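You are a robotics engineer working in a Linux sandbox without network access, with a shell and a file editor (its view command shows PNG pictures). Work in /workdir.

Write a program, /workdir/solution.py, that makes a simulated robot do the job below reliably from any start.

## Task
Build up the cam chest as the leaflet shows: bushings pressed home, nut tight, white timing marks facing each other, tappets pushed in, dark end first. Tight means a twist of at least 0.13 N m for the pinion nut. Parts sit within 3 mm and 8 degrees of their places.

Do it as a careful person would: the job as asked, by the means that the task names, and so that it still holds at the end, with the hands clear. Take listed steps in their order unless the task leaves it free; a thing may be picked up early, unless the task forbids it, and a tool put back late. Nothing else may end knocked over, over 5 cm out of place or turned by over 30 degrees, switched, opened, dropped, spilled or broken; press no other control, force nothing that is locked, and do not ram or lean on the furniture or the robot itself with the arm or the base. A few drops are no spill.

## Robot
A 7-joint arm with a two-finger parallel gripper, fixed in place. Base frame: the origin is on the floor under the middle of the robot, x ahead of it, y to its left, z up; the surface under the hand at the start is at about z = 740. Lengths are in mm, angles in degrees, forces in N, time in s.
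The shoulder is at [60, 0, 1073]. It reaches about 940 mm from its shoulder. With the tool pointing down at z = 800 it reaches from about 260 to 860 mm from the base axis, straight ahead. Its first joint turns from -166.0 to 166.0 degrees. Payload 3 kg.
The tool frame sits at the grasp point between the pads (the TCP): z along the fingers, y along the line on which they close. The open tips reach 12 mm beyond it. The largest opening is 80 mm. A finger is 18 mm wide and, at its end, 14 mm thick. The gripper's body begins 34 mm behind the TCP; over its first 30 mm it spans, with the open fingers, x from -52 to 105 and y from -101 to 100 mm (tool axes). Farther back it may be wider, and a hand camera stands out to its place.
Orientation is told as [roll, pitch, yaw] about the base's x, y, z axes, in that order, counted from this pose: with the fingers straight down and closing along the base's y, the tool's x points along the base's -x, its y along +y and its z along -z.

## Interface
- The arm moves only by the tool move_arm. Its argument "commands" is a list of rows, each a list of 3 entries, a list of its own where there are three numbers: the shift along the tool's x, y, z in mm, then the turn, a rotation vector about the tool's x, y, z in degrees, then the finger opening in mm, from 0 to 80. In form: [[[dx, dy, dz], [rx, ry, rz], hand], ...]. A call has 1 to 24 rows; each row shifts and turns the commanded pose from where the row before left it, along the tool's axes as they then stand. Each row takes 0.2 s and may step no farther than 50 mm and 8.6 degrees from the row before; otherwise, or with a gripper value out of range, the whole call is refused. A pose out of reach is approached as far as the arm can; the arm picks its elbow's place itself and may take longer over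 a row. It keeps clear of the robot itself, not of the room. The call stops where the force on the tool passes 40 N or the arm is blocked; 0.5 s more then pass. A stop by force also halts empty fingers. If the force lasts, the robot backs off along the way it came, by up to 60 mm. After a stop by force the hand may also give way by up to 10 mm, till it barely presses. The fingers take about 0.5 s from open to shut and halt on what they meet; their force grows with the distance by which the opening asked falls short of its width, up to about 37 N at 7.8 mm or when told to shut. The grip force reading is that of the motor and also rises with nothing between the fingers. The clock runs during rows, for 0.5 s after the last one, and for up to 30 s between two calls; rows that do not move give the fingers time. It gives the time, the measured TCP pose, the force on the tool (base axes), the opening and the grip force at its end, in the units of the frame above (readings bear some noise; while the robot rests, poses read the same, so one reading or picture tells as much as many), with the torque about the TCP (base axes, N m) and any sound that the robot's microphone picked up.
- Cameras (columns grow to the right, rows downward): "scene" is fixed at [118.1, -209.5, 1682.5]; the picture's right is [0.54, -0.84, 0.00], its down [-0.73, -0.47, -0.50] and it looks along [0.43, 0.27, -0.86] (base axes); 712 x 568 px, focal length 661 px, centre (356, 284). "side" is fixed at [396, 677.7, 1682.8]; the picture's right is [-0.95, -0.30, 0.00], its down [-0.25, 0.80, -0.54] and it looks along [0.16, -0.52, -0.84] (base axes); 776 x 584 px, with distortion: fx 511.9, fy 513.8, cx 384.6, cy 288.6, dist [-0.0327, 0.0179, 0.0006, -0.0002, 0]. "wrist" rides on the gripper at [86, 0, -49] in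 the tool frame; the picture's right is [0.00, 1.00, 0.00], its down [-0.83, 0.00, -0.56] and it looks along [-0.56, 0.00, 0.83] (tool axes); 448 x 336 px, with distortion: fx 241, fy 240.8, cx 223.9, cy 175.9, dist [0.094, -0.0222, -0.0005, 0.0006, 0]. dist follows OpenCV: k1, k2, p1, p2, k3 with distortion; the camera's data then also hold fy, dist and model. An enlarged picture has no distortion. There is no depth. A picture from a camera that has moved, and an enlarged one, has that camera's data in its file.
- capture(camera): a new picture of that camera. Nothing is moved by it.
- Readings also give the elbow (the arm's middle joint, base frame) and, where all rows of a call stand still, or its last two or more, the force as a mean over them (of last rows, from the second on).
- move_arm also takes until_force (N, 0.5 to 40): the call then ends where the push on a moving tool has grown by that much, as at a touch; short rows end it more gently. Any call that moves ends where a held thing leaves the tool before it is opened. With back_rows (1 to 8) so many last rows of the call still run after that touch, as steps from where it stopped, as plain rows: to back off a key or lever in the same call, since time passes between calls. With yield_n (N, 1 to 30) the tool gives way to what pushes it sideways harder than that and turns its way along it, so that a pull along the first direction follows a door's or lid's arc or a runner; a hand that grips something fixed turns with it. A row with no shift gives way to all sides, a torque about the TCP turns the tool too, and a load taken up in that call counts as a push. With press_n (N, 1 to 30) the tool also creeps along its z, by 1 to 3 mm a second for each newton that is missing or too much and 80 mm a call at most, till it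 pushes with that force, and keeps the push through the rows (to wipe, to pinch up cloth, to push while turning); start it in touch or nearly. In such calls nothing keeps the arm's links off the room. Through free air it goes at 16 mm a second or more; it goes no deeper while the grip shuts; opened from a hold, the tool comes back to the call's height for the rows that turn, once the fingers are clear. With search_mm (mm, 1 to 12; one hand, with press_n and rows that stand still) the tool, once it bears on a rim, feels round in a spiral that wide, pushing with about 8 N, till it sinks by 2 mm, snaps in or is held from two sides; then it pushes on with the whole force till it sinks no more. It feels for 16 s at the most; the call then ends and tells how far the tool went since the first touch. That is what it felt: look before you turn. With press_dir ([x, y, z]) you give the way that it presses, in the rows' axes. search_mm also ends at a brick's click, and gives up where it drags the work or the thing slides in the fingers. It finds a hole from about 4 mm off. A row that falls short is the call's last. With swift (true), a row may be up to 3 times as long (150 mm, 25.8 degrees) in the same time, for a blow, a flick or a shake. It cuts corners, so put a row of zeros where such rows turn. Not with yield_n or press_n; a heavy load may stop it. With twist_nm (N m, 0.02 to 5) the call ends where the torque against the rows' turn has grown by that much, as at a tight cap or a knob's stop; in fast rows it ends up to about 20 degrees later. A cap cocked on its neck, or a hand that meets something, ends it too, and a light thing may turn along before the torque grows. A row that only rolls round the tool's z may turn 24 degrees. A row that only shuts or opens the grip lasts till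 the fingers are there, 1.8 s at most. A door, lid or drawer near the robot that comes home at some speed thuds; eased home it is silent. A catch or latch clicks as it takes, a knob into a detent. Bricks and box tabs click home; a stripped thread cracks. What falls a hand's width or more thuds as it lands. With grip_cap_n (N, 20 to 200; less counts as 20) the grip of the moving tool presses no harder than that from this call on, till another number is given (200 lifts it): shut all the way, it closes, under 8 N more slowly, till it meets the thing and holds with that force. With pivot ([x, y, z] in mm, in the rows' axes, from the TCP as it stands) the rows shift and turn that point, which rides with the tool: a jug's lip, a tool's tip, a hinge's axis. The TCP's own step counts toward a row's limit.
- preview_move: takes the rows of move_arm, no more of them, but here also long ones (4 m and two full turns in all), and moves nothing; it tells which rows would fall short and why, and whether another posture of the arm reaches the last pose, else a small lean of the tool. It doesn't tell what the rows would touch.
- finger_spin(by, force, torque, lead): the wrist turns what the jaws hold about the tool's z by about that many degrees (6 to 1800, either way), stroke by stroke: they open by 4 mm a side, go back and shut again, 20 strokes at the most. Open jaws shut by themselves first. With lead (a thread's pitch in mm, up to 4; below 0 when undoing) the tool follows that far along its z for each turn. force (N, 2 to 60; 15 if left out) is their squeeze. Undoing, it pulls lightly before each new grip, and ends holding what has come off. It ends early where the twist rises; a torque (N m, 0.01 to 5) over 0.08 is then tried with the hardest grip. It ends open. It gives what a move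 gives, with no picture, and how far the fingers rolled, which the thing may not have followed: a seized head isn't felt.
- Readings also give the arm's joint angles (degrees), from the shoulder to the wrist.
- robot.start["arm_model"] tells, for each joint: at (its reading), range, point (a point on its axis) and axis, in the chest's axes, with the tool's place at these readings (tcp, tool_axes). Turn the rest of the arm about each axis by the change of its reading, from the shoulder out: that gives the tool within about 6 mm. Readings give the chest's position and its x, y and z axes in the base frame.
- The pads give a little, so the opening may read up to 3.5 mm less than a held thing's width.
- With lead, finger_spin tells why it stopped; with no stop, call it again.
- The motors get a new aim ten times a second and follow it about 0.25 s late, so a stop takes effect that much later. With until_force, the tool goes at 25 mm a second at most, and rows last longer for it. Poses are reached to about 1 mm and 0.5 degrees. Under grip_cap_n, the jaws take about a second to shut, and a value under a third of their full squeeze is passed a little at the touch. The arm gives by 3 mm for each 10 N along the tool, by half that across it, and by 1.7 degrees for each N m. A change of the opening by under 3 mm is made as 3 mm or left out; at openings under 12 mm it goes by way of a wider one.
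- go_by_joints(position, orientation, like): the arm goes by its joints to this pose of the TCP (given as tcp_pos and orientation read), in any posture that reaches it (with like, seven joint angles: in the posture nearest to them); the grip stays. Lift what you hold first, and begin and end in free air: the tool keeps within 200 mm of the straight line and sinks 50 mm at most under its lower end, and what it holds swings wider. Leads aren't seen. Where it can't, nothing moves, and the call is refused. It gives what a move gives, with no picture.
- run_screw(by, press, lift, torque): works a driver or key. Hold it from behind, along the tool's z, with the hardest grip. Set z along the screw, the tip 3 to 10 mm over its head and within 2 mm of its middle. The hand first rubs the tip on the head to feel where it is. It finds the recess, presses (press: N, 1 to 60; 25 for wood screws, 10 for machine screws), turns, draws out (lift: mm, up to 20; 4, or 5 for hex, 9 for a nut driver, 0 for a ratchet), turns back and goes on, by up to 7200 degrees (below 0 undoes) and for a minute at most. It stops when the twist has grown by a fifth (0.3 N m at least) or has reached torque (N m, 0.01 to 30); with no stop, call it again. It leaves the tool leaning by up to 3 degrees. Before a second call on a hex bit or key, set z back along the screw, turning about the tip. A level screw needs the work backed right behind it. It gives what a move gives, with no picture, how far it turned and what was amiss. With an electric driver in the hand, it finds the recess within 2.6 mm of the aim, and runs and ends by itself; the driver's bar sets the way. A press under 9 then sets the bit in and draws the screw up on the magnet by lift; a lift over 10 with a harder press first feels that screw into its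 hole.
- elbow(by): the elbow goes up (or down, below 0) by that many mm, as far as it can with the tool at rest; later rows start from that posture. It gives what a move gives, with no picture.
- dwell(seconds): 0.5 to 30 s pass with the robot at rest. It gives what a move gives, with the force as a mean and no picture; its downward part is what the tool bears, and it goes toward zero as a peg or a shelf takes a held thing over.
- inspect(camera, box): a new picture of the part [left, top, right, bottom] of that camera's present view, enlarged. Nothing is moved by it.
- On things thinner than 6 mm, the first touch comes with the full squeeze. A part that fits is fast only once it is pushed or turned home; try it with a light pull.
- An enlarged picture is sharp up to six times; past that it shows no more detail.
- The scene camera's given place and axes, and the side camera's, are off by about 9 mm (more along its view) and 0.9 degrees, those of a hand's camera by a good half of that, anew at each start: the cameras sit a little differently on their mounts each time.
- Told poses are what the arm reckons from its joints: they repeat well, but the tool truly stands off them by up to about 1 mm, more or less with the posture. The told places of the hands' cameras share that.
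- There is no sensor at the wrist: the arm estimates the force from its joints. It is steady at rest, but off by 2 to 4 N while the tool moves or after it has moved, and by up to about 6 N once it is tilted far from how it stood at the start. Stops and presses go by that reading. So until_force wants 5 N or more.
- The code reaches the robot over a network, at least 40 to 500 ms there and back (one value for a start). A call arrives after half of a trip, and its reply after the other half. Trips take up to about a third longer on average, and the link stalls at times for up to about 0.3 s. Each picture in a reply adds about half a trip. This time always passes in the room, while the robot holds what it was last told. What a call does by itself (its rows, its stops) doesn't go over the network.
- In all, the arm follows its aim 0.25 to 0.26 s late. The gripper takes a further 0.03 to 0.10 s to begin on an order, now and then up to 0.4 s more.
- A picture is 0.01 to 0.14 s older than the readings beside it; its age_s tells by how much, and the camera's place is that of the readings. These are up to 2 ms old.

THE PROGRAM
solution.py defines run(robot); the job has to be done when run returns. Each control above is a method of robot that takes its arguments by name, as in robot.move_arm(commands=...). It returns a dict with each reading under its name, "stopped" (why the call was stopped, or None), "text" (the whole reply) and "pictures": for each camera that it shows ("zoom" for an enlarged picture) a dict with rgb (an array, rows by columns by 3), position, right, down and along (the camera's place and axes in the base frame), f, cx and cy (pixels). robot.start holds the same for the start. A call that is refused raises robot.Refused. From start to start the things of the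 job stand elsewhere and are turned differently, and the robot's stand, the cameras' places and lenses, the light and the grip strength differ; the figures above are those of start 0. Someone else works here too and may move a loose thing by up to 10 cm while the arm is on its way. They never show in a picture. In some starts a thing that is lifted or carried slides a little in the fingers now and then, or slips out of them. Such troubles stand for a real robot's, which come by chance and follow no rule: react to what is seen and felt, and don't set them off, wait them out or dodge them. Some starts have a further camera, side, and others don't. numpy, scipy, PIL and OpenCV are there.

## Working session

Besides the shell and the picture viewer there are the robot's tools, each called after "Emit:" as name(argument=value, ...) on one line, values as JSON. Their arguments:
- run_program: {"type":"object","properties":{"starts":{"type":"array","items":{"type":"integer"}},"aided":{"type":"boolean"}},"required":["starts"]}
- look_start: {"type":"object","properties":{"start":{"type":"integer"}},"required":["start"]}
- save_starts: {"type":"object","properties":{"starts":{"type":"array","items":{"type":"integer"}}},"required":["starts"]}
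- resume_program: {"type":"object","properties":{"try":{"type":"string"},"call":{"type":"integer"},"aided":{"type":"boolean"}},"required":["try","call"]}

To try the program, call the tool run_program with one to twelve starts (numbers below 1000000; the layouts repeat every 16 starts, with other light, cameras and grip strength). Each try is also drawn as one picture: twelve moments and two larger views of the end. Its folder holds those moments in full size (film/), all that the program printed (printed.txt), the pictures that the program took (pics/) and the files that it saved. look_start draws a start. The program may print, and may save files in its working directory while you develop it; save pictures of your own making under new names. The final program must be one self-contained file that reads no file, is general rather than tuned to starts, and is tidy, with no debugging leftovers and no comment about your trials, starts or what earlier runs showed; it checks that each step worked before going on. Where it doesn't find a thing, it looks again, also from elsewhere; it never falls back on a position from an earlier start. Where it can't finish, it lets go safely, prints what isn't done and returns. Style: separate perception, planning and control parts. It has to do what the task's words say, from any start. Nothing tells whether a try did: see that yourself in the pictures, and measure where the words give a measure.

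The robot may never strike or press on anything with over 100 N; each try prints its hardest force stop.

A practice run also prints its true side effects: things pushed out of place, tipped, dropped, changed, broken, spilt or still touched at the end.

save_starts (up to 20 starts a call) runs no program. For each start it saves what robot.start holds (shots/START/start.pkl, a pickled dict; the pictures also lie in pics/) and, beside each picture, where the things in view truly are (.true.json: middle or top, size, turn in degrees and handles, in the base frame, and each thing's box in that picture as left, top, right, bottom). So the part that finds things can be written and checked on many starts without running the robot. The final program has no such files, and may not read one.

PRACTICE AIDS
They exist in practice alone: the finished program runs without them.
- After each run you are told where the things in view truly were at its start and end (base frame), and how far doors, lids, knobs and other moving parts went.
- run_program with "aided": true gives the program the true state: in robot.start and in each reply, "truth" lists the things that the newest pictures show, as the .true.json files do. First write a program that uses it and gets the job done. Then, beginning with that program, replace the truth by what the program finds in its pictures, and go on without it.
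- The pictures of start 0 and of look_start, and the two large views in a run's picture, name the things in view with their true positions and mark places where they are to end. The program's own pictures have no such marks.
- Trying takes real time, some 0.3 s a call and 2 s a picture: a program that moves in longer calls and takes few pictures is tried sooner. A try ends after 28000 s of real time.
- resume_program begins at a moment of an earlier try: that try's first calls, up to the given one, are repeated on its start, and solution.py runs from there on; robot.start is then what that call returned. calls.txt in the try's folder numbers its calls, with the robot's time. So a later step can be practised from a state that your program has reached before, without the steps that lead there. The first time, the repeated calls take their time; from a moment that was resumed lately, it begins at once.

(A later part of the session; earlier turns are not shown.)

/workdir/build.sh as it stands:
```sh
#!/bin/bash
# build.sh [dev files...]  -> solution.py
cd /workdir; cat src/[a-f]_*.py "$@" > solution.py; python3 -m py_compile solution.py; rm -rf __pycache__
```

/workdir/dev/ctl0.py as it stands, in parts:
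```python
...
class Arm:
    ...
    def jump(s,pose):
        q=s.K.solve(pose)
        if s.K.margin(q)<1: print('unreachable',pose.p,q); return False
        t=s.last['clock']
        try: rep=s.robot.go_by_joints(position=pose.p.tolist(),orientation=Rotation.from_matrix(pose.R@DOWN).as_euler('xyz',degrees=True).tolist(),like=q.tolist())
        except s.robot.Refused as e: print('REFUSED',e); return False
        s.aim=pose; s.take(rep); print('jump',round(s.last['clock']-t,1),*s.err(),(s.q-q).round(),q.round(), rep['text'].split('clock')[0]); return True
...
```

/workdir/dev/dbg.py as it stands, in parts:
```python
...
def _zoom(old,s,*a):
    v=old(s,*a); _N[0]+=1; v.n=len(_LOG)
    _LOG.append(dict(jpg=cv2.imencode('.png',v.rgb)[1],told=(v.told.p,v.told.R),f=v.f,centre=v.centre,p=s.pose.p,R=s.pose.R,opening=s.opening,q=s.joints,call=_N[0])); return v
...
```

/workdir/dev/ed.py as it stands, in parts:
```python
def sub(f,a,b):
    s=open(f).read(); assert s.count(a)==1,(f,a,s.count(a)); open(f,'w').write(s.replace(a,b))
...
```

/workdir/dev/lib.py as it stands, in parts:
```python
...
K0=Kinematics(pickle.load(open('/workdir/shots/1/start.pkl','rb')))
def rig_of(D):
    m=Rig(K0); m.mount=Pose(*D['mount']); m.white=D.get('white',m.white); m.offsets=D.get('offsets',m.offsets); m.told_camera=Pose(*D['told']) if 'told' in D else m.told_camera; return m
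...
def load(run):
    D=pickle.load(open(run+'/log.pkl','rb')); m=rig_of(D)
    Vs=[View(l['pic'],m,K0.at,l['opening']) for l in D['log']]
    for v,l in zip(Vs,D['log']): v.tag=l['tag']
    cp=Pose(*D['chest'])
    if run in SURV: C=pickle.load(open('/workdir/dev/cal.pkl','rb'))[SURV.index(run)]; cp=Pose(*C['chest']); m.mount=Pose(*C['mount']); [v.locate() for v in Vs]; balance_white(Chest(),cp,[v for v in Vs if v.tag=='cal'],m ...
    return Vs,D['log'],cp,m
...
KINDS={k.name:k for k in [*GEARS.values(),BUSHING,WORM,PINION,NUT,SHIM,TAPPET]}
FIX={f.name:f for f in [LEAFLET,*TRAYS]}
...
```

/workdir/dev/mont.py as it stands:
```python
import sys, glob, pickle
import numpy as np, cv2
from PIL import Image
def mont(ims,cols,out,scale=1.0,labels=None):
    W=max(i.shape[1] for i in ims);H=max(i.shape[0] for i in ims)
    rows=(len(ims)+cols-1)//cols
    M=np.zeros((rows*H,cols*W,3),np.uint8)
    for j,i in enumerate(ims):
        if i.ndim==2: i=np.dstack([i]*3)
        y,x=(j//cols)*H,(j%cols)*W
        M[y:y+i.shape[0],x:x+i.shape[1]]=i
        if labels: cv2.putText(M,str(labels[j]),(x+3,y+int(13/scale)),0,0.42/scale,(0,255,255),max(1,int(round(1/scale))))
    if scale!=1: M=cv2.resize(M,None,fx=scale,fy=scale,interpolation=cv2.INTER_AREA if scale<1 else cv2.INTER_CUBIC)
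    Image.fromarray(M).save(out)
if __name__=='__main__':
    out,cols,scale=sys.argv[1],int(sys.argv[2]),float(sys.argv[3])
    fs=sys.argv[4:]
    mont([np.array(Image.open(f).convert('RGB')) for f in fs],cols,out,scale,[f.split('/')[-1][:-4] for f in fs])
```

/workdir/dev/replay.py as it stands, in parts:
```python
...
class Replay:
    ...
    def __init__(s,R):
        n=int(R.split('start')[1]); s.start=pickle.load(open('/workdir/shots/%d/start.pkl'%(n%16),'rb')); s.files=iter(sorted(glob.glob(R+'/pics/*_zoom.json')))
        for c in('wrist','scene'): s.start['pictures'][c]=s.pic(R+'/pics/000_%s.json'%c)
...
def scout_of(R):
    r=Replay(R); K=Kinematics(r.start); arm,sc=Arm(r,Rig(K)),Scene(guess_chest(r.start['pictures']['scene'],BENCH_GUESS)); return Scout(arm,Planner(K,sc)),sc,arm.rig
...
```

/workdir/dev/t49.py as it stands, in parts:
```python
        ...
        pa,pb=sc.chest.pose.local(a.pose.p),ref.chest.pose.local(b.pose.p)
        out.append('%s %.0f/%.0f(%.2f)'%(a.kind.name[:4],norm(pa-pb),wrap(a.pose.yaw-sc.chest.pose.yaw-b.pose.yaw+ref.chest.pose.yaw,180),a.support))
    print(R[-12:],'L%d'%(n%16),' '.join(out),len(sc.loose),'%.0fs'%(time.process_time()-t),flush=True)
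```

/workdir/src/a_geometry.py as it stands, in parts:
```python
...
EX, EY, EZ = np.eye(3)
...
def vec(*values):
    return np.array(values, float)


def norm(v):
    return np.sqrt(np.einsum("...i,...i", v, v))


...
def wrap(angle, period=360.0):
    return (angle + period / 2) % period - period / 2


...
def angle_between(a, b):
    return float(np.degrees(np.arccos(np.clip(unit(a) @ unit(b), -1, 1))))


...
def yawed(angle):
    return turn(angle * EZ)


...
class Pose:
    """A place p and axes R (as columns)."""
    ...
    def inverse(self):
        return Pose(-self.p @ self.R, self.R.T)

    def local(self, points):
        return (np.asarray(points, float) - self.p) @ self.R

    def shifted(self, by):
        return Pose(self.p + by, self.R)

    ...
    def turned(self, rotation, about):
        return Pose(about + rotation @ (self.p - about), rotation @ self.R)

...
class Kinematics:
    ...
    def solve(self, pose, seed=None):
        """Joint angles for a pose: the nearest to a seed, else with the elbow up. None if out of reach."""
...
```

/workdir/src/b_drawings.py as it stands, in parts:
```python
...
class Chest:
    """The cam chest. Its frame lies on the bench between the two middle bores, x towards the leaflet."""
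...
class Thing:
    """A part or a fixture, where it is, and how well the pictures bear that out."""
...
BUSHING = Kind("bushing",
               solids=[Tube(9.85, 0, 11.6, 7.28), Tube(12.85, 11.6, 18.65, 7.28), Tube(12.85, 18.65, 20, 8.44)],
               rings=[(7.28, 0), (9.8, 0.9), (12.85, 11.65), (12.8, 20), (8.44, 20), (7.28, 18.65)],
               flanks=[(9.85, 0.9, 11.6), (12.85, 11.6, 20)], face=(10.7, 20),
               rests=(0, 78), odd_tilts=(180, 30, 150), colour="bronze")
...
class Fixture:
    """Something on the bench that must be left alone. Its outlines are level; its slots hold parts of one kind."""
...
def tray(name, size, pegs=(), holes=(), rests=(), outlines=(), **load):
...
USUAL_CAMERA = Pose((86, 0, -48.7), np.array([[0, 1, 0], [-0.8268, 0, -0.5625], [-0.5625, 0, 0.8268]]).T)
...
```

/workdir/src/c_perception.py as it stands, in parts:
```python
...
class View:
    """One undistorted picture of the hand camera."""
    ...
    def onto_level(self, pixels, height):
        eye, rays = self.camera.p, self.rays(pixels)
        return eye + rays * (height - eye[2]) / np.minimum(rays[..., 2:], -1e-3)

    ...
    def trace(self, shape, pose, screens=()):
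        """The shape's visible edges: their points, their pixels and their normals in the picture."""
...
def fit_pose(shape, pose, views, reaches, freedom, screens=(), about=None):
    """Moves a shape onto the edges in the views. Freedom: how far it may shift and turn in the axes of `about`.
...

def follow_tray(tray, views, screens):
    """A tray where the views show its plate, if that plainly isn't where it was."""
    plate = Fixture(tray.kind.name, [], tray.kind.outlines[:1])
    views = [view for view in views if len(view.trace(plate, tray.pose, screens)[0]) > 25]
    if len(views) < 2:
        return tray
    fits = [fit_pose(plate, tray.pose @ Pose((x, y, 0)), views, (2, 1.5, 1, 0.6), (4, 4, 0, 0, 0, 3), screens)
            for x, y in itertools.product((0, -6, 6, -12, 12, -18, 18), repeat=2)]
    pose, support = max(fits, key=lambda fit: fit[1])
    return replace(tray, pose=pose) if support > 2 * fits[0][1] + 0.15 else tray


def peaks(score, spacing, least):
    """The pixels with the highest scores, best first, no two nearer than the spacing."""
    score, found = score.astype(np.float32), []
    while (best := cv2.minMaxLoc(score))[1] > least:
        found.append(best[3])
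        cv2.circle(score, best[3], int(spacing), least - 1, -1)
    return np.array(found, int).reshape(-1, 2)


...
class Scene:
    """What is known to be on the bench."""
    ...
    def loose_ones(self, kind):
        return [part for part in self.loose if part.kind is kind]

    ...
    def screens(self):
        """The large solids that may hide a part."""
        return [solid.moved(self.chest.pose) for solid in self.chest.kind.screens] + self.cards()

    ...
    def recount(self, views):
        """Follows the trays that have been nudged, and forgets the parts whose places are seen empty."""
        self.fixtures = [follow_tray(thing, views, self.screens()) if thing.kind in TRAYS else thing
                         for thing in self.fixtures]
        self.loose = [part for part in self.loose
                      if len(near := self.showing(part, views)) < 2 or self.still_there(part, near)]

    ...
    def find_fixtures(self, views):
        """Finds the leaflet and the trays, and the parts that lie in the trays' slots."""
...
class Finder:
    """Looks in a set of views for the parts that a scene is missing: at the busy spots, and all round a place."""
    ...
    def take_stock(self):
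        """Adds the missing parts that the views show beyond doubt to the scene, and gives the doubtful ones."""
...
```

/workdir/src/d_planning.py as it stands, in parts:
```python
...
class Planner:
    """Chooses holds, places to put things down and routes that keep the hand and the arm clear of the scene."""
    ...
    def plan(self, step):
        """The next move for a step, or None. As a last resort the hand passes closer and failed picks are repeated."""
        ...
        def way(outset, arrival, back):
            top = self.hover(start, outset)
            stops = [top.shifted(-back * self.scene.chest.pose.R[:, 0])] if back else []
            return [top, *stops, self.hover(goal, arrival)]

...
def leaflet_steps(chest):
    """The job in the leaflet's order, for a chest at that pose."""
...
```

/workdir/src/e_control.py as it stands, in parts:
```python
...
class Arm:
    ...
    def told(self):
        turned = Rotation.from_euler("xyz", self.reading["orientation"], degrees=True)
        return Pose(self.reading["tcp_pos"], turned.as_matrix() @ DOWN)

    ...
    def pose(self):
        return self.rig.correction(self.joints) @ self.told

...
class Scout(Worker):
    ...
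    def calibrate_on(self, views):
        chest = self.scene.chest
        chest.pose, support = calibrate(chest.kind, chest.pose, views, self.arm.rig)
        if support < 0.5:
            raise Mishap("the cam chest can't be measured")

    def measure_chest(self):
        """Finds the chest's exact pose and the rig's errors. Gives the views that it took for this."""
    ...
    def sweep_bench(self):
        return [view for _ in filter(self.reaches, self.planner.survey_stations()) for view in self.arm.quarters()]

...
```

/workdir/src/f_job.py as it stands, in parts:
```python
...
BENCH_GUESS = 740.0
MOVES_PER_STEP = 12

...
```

View /tmp/a.png

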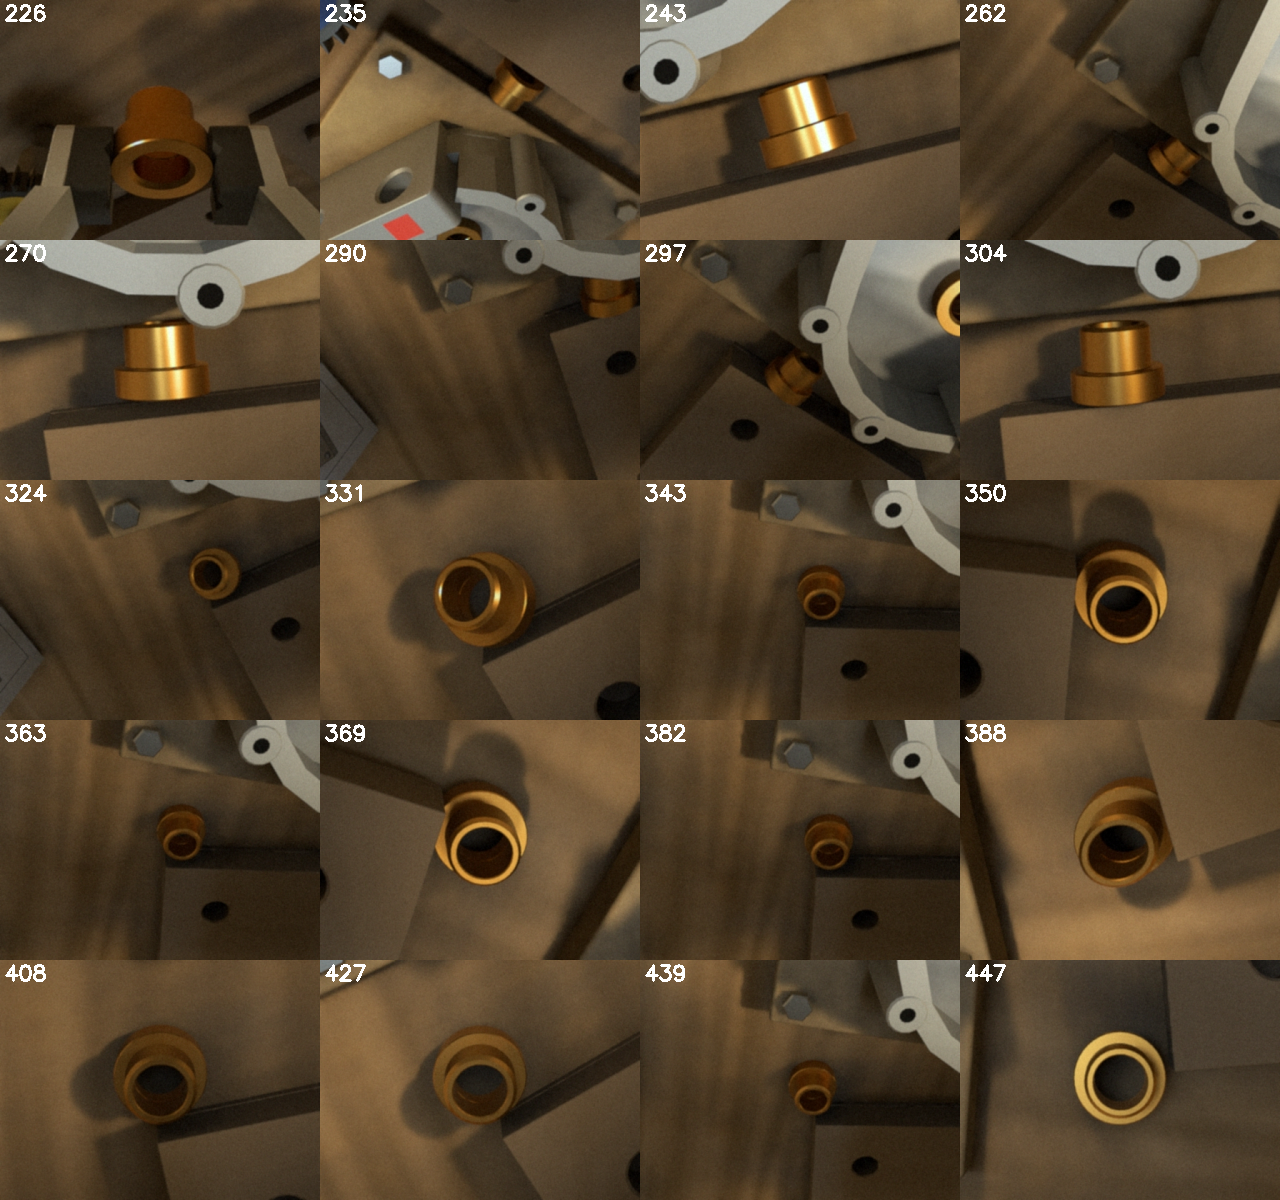

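```bash
cd /workdir/dev; cat lib.py | head -40; cat > t51.py <<'E'
from replay import *
R='/workdir/runs/026_start2004'
S,sc,rig=scout_of(R); close,Vs=S.measure_chest(),S.sweep_bench(); S.calibrate_on(close+Vs); sc.find_fixtures(Vs); Finder(sc,Vs).take_stock()
K=S.planner.kinematics
pickle.dump(dict(chest=(sc.chest.pose.p,sc.chest.pose.R),fix=[(t.kind.name,t.pose.p,t.pose.R,t.support) for t in sc.fixtures],loose=[(t.kind.name,t.pose.p,t.pose.R,t.support) for t in sc.loose],mount=(rig.mount.p,rig.mount.R),offsets=rig.offsets,white=rig.white),open('/tmp/s2004.pkl','wb'))
for t in sc.fixtures+sc.loose: print(t.kind.name,sc.chest.pose.local(t.middle).round(),round(t.pose.yaw-sc.chest.pose.yaw),round(t.support,2))
E
time python3 t51.py
```

```text
import glob,pickle,time,json,sys,os
for f in sorted(glob.glob('/workdir/src/[a-z]*.py')): exec(compile(open(f).read(),f,'exec'))
from mont import mont
np.set_printoptions(suppress=True,precision=2,linewidth=160)
K0=Kinematics(pickle.load(open('/workdir/shots/1/start.pkl','rb')))
def rig_of(D):
    m=Rig(K0); m.mount=Pose(*D['mount']); m.white=D.get('white',m.white); m.offsets=D.get('offsets',m.offsets); m.told_camera=Pose(*D['told']) if 'told' in D else m.told_camera; return m
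def view_of(l,m):
    p,R=l['told']; return View(dict(rgb=cv2.imdecode(l['jpg'],1),position=p,right=R[:,0],down=R[:,1],along=R[:,2],f=l['f'],cx=l['centre'][0]+.5,cy=l['centre'][1]+.5),m,l.get('q',K0.at),l['opening'])
SURV=sorted(glob.glob('/workdir/runs/00[678]_start*'),key=lambda r:int(r.split('start')[1])%16)
def load(run):
    D=pickle.load(open(run+'/log.pkl','rb')); m=rig_of(D)
    Vs=[View(l['pic'],m,K0.at,l['opening']) for l in D['log']]
    for v,l in zip(Vs,D['log']): v.tag=l['tag']
    cp=Pose(*D['chest'])
    if run in SURV: C=pickle.load(open('/workdir/dev/cal.pkl','rb'))[SURV.index(run)]; cp=Pose(*C['chest']); m.mount=Pose(*C['mount']); [v.locate() for v in Vs]; balance_white(Chest(),cp,[v for v in Vs if v.tag=='cal'],m)
    return Vs,D['log'],cp,m
def mosaic(Vs,cp,z,res,X=(-330,400),Y=(-560,600)):
    xs=np.arange(X[1],X[0],-res); ys=np.arange(Y[1],Y[0],-res)
    P=cp@np.stack([*np.meshgrid(xs,ys,indexing='ij'),np.full((len(xs),len(ys)),z)],-1)
    out=np.zeros(P.shape,np.uint8); best=np.full(P.shape[:2],1e9)
    for v in Vs:
        uv=v.project(P); d=norm((P-v.camera.p)[...,:2]); l=v.camera.local(P)
        ok=v.shows(uv)&(d<best)&~((l[...,1]/l[...,2]>.3)&(np.abs(l[...,0]/l[...,2])>.27))
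        im=cv2.remap(v.rgb,uv.astype(np.float32),None,cv2.INTER_LINEAR); out[ok]=im[ok]; best[ok]=d[ok]
    return out
def overlay(v,things,k=1,crop=None,col=(0,255,255)):
    im=cv2.resize(v.rgb,None,fx=k,fy=k,interpolation=cv2.INTER_CUBIC)
    for t in things:
        for u,w in ((v.trace(t.kind,t.pose)[1]+.5)*k-.5).round().astype(int): im[w,u]=col
    if crop:
        c=((v.project(things[0].middle)+.5)*k).astype(int); im=cv2.getRectSubPix(im,(crop,crop),(float(c[0])+.5,float(c[1])+.5))
    return im
KINDS={k.name:k for k in [*GEARS.values(),BUSHING,WORM,PINION,NUT,SHIM,TAPPET]}
FIX={f.name:f for f in [LEAFLET,*TRAYS]}
def load_scene(k):
    D=pickle.load(open(f'/workdir/dev/scene{k}.pkl','rb')); sc=Scene(Thing(Chest(),Pose(*D['chest'])))
    sc.fixtures=[Thing(FIX[n],Pose(p,R)) for n,p,R in D['fix']]; sc.loose=[sc.at_rest(Thing(KINDS[n],Pose(p,R))) for n,p,R in D['loose']]
    return sc
def load_run(run):
leaflet [214.   6.   0.] 7 0.67
tappet tray [ -44. -293.    0.] 3 0.5
shim tray [  36. -275.   -0.] 180 0.64
gear tray [ -0. 250.  -0.] 180 0.68
bushing tray [  8. 380.   0.] 91 0.52
worm tray [ 133. -249.   -0.] -4 0.48
tappet [ -41. -362.   27.] 3 0.45
tappet [ -43. -316.   27.] 3 0.48
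tappet [ -45. -270.   27.] 3 0.46
tappet [ -47. -224.   27.] 3 0.48
shim [  36. -206.   17.] 180 0.54
shim [  36. -252.   17.] 180 0.57
shim [  36. -298.   17.] 180 0.56
shim [  36. -344.   17.] 180 0.57
yellow cam gear [-154.  251.   36.] -88 0.58
red cam gear [212. 298.  36.] 195 0.54
green cam gear [176. 435.  36.] -98 0.52
blue cam gear [-117.  157.   36.] 25 0.58
bushing [-70. 441.  10.] 45 0.56
bushing [-16. 380.  18.] 45 0.55
bushing [-166.  333.   10.] 45 0.55
worm [-165.  -67.   16.] 45 0.58
nut [ 133. -344.   13.] 39 0.52
pinion [-155. -261.    5.] 167 0.46
bushing [-105.  356.   12.] -119 0.43
real	1m10.391s
user	1m27.359s
sys	0m0.478s
```

```bash
cd /workdir/dev; cat > t52.py <<'E'
from lib import *
R='/workdir/runs/026_start2004'
D=pickle.load(open('/tmp/s2004.pkl','rb')); rig=rig_of(D)
def scene():
    sc=Scene(Thing(Chest(),Pose(*D['chest']))); sc.fixtures=[Thing(FIX[n],Pose(p,R)) for n,p,R,s in D['fix']]
    sc.loose=[Thing(KINDS[n],Pose(p,R)) for n,p,R,s in D['loose'] if n!='bushing']
    sc.fitted=[Thing(s.kind,s.home) for s in leaflet_steps(sc.chest.pose)[:3]]; return sc
def view(n,op=80):
    f='%s/pics/%03d_zoom.json'%(R,n); pic=dict(json.load(open(f)),rgb=cv2.imread(f[:-4]+'png')[...,::-1].copy())
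    v=View(pic,rig,K0.at,op); q=K0.solve(v.told@USUAL_CAMERA.inverse()); return View(pic,rig,q,op)
def d(sc,p): return '%s(%.0f,%.0f,%.0f t%d %.2f)'%(p.kind.name[:4],*sc.chest.pose.local(p.middle),angle_between(p.pose.axis,EZ),p.support)
def dm(sc,m): return ('DRAG',int(angle_between(m.tool.axis,-EZ)),(m.way[-1]@sc.chest.pose.R).round(),sc.chest.pose.local(m.tool.p).round()) if isinstance(m,Drag) else m and (m.part.kind.name,'picktilt %d'%angle_between(m.tool.axis,-EZ),'bite %.1f'%m.bite,m.grip,m.tilt)
if __name__=='__main__':
  out=[]; sc=scene(); step=leaflet_steps(sc.chest.pose)[3]
  for ns in [(235,238,240),(262,265,267),(297,299,301),(324,326,328),(343,345,348),(363,365,367),(382,384,386),(439,441,443),(458,460,462)]:
    Vs=[view(n) for n in ns]; sc.loose=[p for p in sc.loose if p.kind is not BUSHING]; sc.recount(Vs)
    pl=Vs[0].onto_level(Vs[0].size/2,sc.bench+10); Finder(sc,Vs).take_stock()
    if not sc.loose_ones(BUSHING): Finder(sc,Vs,pl,80).take_stock()
    b=sc.loose_ones(BUSHING); t=time.time(); P=Planner(K0,sc); m=P.plan(step) if b else None
    print(ns,[d(sc,p) for p in b],sc.chest.pose.local(sc.fixtures[3].pose.p).round(1),dm(sc,m),'%.0fs'%(time.time()-t),flush=True)
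    out.append(dict(fix=[(t.kind.name,t.pose.p,t.pose.R) for t in sc.fixtures],b=[(p.pose.p,p.pose.R) for p in b]))
  pickle.dump(out,open('/tmp/c2004.pkl','wb'))
E
time python3 t52.py
```

```text
(235, 238, 240) ['bush(-3,161,13 t83 0.43)'] [ -0.2 250.   -0. ] ('DRAG', 38, array([79., -0.,  0.]), array([-16., 165.,  42.])) 11s
(262, 265, 267) ['bush(35,161,13 t83 0.42)'] [ -0.2 250.   -0. ] ('DRAG', 28, array([74., 17.,  0.]), array([ 47., 157.,  43.])) 15s
(297, 299, 301) [] [ -0.2 250.   -0. ] None 0s
(324, 326, 328) ['bush(75,186,16 t144 0.56)'] [ -0.2 250.   -0. ] ('DRAG', 4, array([11.,  6., -0.]), array([ 59., 183.,  42.])) 4s
(343, 345, 348) ['bush(75,190,10 t180 0.57)'] [ -0.2 250.   -0. ] ('DRAG', 9, array([11., -6.,  0.]), array([ 88., 183.,  34.])) 4s
(363, 365, 367) ['bush(75,191,10 t180 0.55)'] [ -0.2 250.   -0. ] ('DRAG', 11, array([11.,  6., -0.]), array([ 87., 183.,  35.])) 4s
(382, 384, 386) ['bush(76,191,10 t180 0.55)'] [ -0.2 250.   -0. ] ('DRAG', 26, array([11., -6.,  0.]), array([ 80., 181.,  38.])) 5s
(439, 441, 443) ['bush(85,191,10 t180 0.57)'] [ -0.2 250.   -0. ] ('bushing', 'picktilt 35', 'bite 2.0', Grip(height=15.6, width=24.8, bites=(7, 4, 2, 0.5, -0.4), leans=(0,), sides=(), slack=26, play=5.0, endwise=False, skew=0, aside=0), 180.0) 4s
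(458, 460, 462) ['bush(85,191,10 t180 0.55)'] [ -0.2 250.   -0. ] ('bushing', 'picktilt 34', 'bite -0.4', Grip(height=15.6, width=24.8, bites=(7, 4, 2, 0.5, -0.4), leans=(0,), sides=(), slack=26, play=5.0, endwise=False, skew=0, aside=0), 180.0) 3s
real	1m27.323s
user	1m37.982s
sys	0m0.107s
```

```bash
cd /workdir/dev; cat > t53.py <<'E'
from t52 import *
sc=scene(); tray=sc.fixtures[3]; plate=Fixture('p',[],tray.kind.outlines[:1]); ims=[]
for ns in [(235,238,240),(262,265,267),(290,292,294),(297,299,301),(324,326,328),(343,345,348),(439,441,443)]:
    Vs=[view(n) for n in ns]; t=time.time()
    fits=[fit_pose(plate,tray.pose@Pose((x,y,0),yawed(a)),Vs,(2,1.5,1,0.6),(4,4,0,0,0,3),sc.screens()) for x,y in itertools.product((0,-6,6,-12,12,-18,18,-24,24,-30,30,-36,36),repeat=2) for a in (0,-6,6)]
    b=sorted(fits,key=lambda f:-f[1]); print(ns,'stay %.2f'%fits[0][1],[(sc.chest.pose.local(p.p)[:2].round(),round(wrap(p.yaw-tray.pose.yaw)),round(s,2)) for p,s in b[:3]],[len(v.trace(plate,tray.pose,sc.screens())[0]) for v in Vs],'%.1fs'%(time.time()-t))
    for v in Vs[:2]:
        im=v.rgb.copy()
        for p,c in ((tray.pose,(0,255,255)),(b[0][0],(255,0,255))):
            for u,w in v.trace(plate,p)[1].round().astype(int): im[w-1:w+2,u-1:u+2]=c
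        ims.append(cv2.resize(im,(300,225),interpolation=cv2.INTER_AREA))
ims+=[ims[0]*0]*(-len(ims)%4)
cv2.imwrite('/tmp/a.png',np.vstack([np.hstack(ims[i:i+4]) for i in range(0,len(ims),4)])[...,::-1])
E
time python3 t53.py
```

```text
(235, 238, 240) stay 0.66 [(array([  0., 250.]), 0, 0.66), (array([ -3., 250.]), 3, 0.28), (array([  6., 255.]), -7, 0.26)] [60, 111, 83] 5.2s
(262, 265, 267) stay 0.61 [(array([ -0., 250.]), 0, 0.61), (array([  5., 254.]), -6, 0.38), (array([ -5., 245.]), 6, 0.33)] [94, 82, 92] 5.9s
(290, 292, 294) stay 0.55 [(array([ -0., 250.]), 0, 0.55), (array([  5., 254.]), -6, 0.32), (array([ -4., 246.]), 5, 0.31)] [80, 54, 90] 5.7s
(297, 299, 301) stay 0.57 [(array([ -0., 250.]), 0, 0.57), (array([  4., 254.]), -6, 0.36), (array([ -2., 249.]), 2, 0.35)] [101, 99, 88] 5.9s
(324, 326, 328) stay 0.14 [(array([  1., 266.]), 8, 0.56), (array([  2., 268.]), 6, 0.38), (array([  6., 271.]), 2, 0.34)] [96, 68, 94] 5.7s
(343, 345, 348) stay 0.13 [(array([  1., 268.]), 8, 0.54), (array([  1., 268.]), 8, 0.47), (array([  6., 273.]), 2, 0.39)] [85, 84, 86] 5.7s
(439, 441, 443) stay 0.11 [(array([  1., 268.]), 9, 0.6), (array([  1., 269.]), 8, 0.58), (array([  2., 269.]), 8, 0.53)] [78, 80, 79] 5.4s
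real	0m40.058s
user	0m40.111s
sys	0m0.048s
```

View /tmp/a.png

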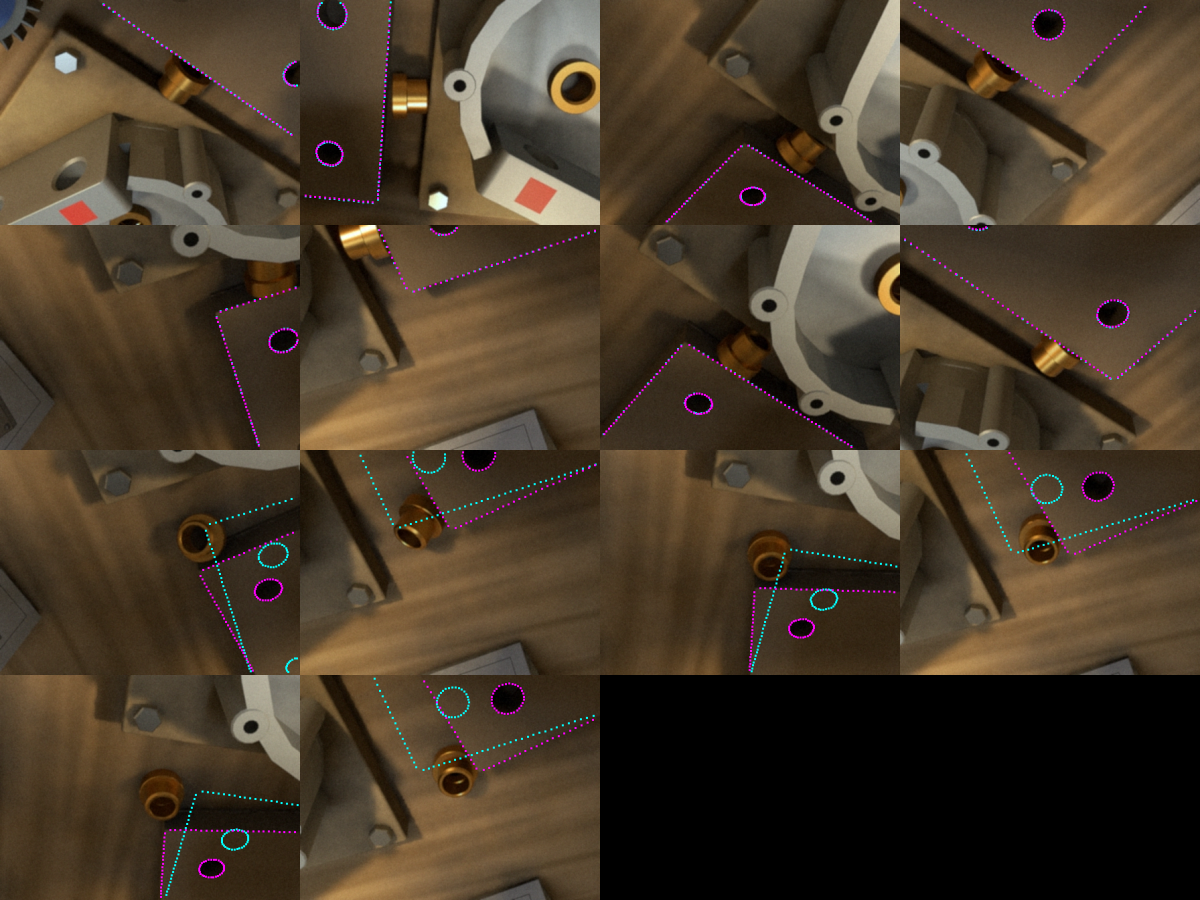

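```bash
cd /workdir/dev
cat > t51.py <<'E'
# t51.py START.. : calibrations + fixtures of run 026 -> surveys/s026_N.pkl
from replay import *
for n in sys.argv[1:]:
    R=glob.glob('/workdir/runs/026_start'+n)[0]
    S,sc,rig=scout_of(R); close,Vs=S.measure_chest(),S.sweep_bench(); S.calibrate_on(close+Vs); sc.find_fixtures(Vs)
    pickle.dump(dict(chest=(sc.chest.pose.p,sc.chest.pose.R),fix=[(t.kind.name,t.pose.p,t.pose.R,t.support) for t in sc.fixtures],mount=(rig.mount.p,rig.mount.R),offsets=rig.offsets,white=rig.white),open('/workdir/dev/surveys/s026_%s.pkl'%n,'wb'))
    print(n,[round(t.support,2) for t in sc.fixtures],flush=True)
E
mkdir -p surveys; (OMP_NUM_THREADS=1 python3 t51.py 2000 2002 2003 2004 > /tmp/o1 2>&1 &) ; OMP_NUM_THREADS=1 python3 t51.py 2005 2011 2001 2008 > /tmp/o2 2>&1; sleep 20; cat /tmp/o1 /tmp/o2; cat ed.py
```

```text
2000 [0.76, 0.56, 0.76, 0.66, 0.65, 0.53]
2002 [0.73, 0.49, 0.73, 0.74, 0.6, 0.49]
2003 [0.81, 0.59, 0.78, 0.75, 0.63, 0.63]
2004 [0.67, 0.5, 0.64, 0.68, 0.52, 0.48]
2005 [0.71, 0.57, 0.73, 0.81, 0.51, 0.56]
2011 [0.87, 0.53, 0.72, 0.69, 0.6, 0.52]
2001 [0.74, 0.54, 0.75, 0.74, 0.59, 0.55]
2008 [0.79, 0.61, 0.77, 0.62, 0.59, 0.6]
def sub(f,a,b):
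    s=open(f).read(); assert s.count(a)==1,(f,a,s.count(a)); open(f,'w').write(s.replace(a,b))
A,B,C,D,E,F=('/workdir/src/'+n for n in('a_geometry.py','b_drawings.py','c_perception.py','d_planning.py','e_control.py','f_job.py'))
```

```bash
cd /workdir/dev; cat > e.py <<'E'
from ed import *
s=open(C).read(); a=s.index('def follow_tray'); b=s.index('def peaks')
open(C,'w').write(s[:a]+'''def follow_tray(tray, views, screens):
    """A tray where the views show its plate, if that plainly isn't where it was."""
    plate = Fixture(tray.kind.name, [], tray.kind.outlines[:1])
    shown = {view: points for view in views if len(points := view.trace(plate, tray.pose, screens)[0]) > 25}

    def fit(start):
        return fit_pose(plate, start, list(shown), (2, 1.5, 1, 0.6), (4, 4, 0, 0, 0, 3), screens)

    if len(shown) < 2 or (staying := fit(tray.pose)[1]) > Finder.PRESENT:
        return tray
    pivot, shifts = np.vstack(list(shown.values())).mean(0), range(-36, 37, 6)
    fits = [fit(tray.pose.turned(yawed(yaw), pivot) @ Pose((x, y, 0)))
            for x, y, yaw in itertools.product(shifts, shifts, range(-14, 15, 7))]
    pose, support = max(fits, key=lambda found: found[1] - 0.002 * norm(found[0].p - tray.pose.p))
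    return replace(tray, pose=pose) if support > max(Finder.SURE, 2 * staying + 0.15) else tray


'''+s[b:])
sub(F,'MOVES_PER_STEP = 12','MOVES_PER_STEP = 16')
E
python3 e.py; cat > t54.py <<'E'
# follow_tray: false alarms and recoveries on run 026's look_round triples
from lib import *
rng=np.random.default_rng(1)
for n in sys.argv[1:]:
    R='/workdir/runs/026_start'+n; D=pickle.load(open('surveys/s026_%s.pkl'%n,'rb')); rig=rig_of(D)
    sc=Scene(Thing(Chest(),Pose(*D['chest']))); sc.fixtures=[Thing(FIX[a],Pose(p,r)) for a,p,r,s in D['fix']]
    calls=[l.split()[-1] for l in open(R+'/calls.txt') if l[0].isdigit()]; files=sorted(glob.glob(R+'/pics/*_zoom.json'),key=lambda f:int(f.split('/')[-1].split('_')[0]))
    idx=[i for i,c in enumerate(calls) if c=='inspect']; assert len(idx)==len(files),(len(idx),len(files))
    def view(f):
        pic=dict(json.load(open(f)),rgb=cv2.imread(f[:-4]+'png')[...,::-1].copy()); v=View(pic,rig,K0.at,80); q=K0.solve(v.told@USUAL_CAMERA.inverse()); return View(pic,rig,K0.at if q is None else q,80)
    k=76
    while k<len(idx)-2:
        if all(calls[idx[k+j]-1]=='go_by_joints' for j in range(3)) and idx[k+2]-idx[k]<9:
            Vs=[view(f) for f in files[k:k+3]]; k+=3
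            for tray in sc.fixtures[1:]:
                plate=Fixture('p',[],tray.kind.outlines[:1]); sh=[v for v in Vs if len(v.trace(plate,tray.pose,sc.screens())[0])>25]
                if len(sh)<2: continue
                stay=fit_pose(plate,tray.pose,sh,(2,1.5,1,0.6),(4,4,0,0,0,3),sc.screens())[1]; t=time.time(); r=follow_tray(tray,Vs,sc.screens()); t=time.time()-t
                pv=np.vstack([v.trace(plate,tray.pose,sc.screens())[0] for v in sh]).mean(0)
                err=lambda a:'%.0f/%.0f'%(norm(a.pose@tray.pose.local(pv)-pv),abs(wrap(a.pose.yaw-tray.pose.yaw)))
                wrong=replace(tray,pose=tray.pose.turned(yawed(rng.uniform(-10,10)),pv).shifted(vec(*rng.uniform(-24,24,2),0))); r2=follow_tray(wrong,Vs,sc.screens())
                print(n,k,tray.kind.name[:4],'stay %.2f'%stay,'MOVED '+err(r) if r is not tray else '','%.0fs'%t,'| test',err(wrong),'->','kept' if r2 is wrong else err(r2),flush=True)
        else: k+=1
E
(OMP_NUM_THREADS=1 timeout 560 python3 t54.py 2000 2002 2003 2008 > /tmp/o1 2>&1 &) ; OMP_NUM_THREADS=1 timeout 560 python3 t54.py 2005 2011 2001 2004 > /tmp/o2 2>&1; sleep 5; cat /tmp/o1 /tmp/o2; pgrep -f t54
```

```text
2000 122 gear stay 0.83  0s | test 28/0 -> 1/0
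2000 122 bush stay 0.75  0s | test 10/9 -> 1/0
2002 112 shim stay 0.54  0s | test 5/7 -> kept
2002 112 worm stay 0.59  0s | test 12/9 -> 1/0
2002 155 worm stay 0.44  0s | test 17/3 -> kept
2005 161 tapp stay 0.37  0s | test 28/0 -> kept
2004 106 gear stay 0.66  0s | test 10/9 -> 1/0
2004 110 gear stay 0.61  0s | test 5/7 -> 0/0
2004 114 gear stay 0.55  0s | test 12/9 -> 0/0
2004 117 gear stay 0.57  0s | test 17/3 -> 0/0
2004 121 gear stay 0.14 MOVED 25/8 9s | test 18/1 -> 25/8
2004 125 gear stay 0.13 MOVED 27/9 9s | test 17/6 -> 27/9
2004 129 gear stay 0.12 MOVED 27/9 9s | test 23/4 -> 28/9
2004 133 gear stay 0.14 MOVED 28/9 9s | test 11/9 -> 28/9
2004 137 gear stay 0.13 MOVED 28/9 9s | test 28/4 -> 28/9
2004 141 gear stay 0.11 MOVED 28/9 9s | test 19/0 -> 28/9
2004 145 gear stay 0.11 MOVED 28/9 9s | test 21/6 -> 28/8
2004 150 gear stay 0.11 MOVED 27/9 10s | test 2/9 -> 27/8
```

```bash
cd /workdir; pgrep -f t54; ./build.sh dev/dbg.py
```

```text
(no output)
```

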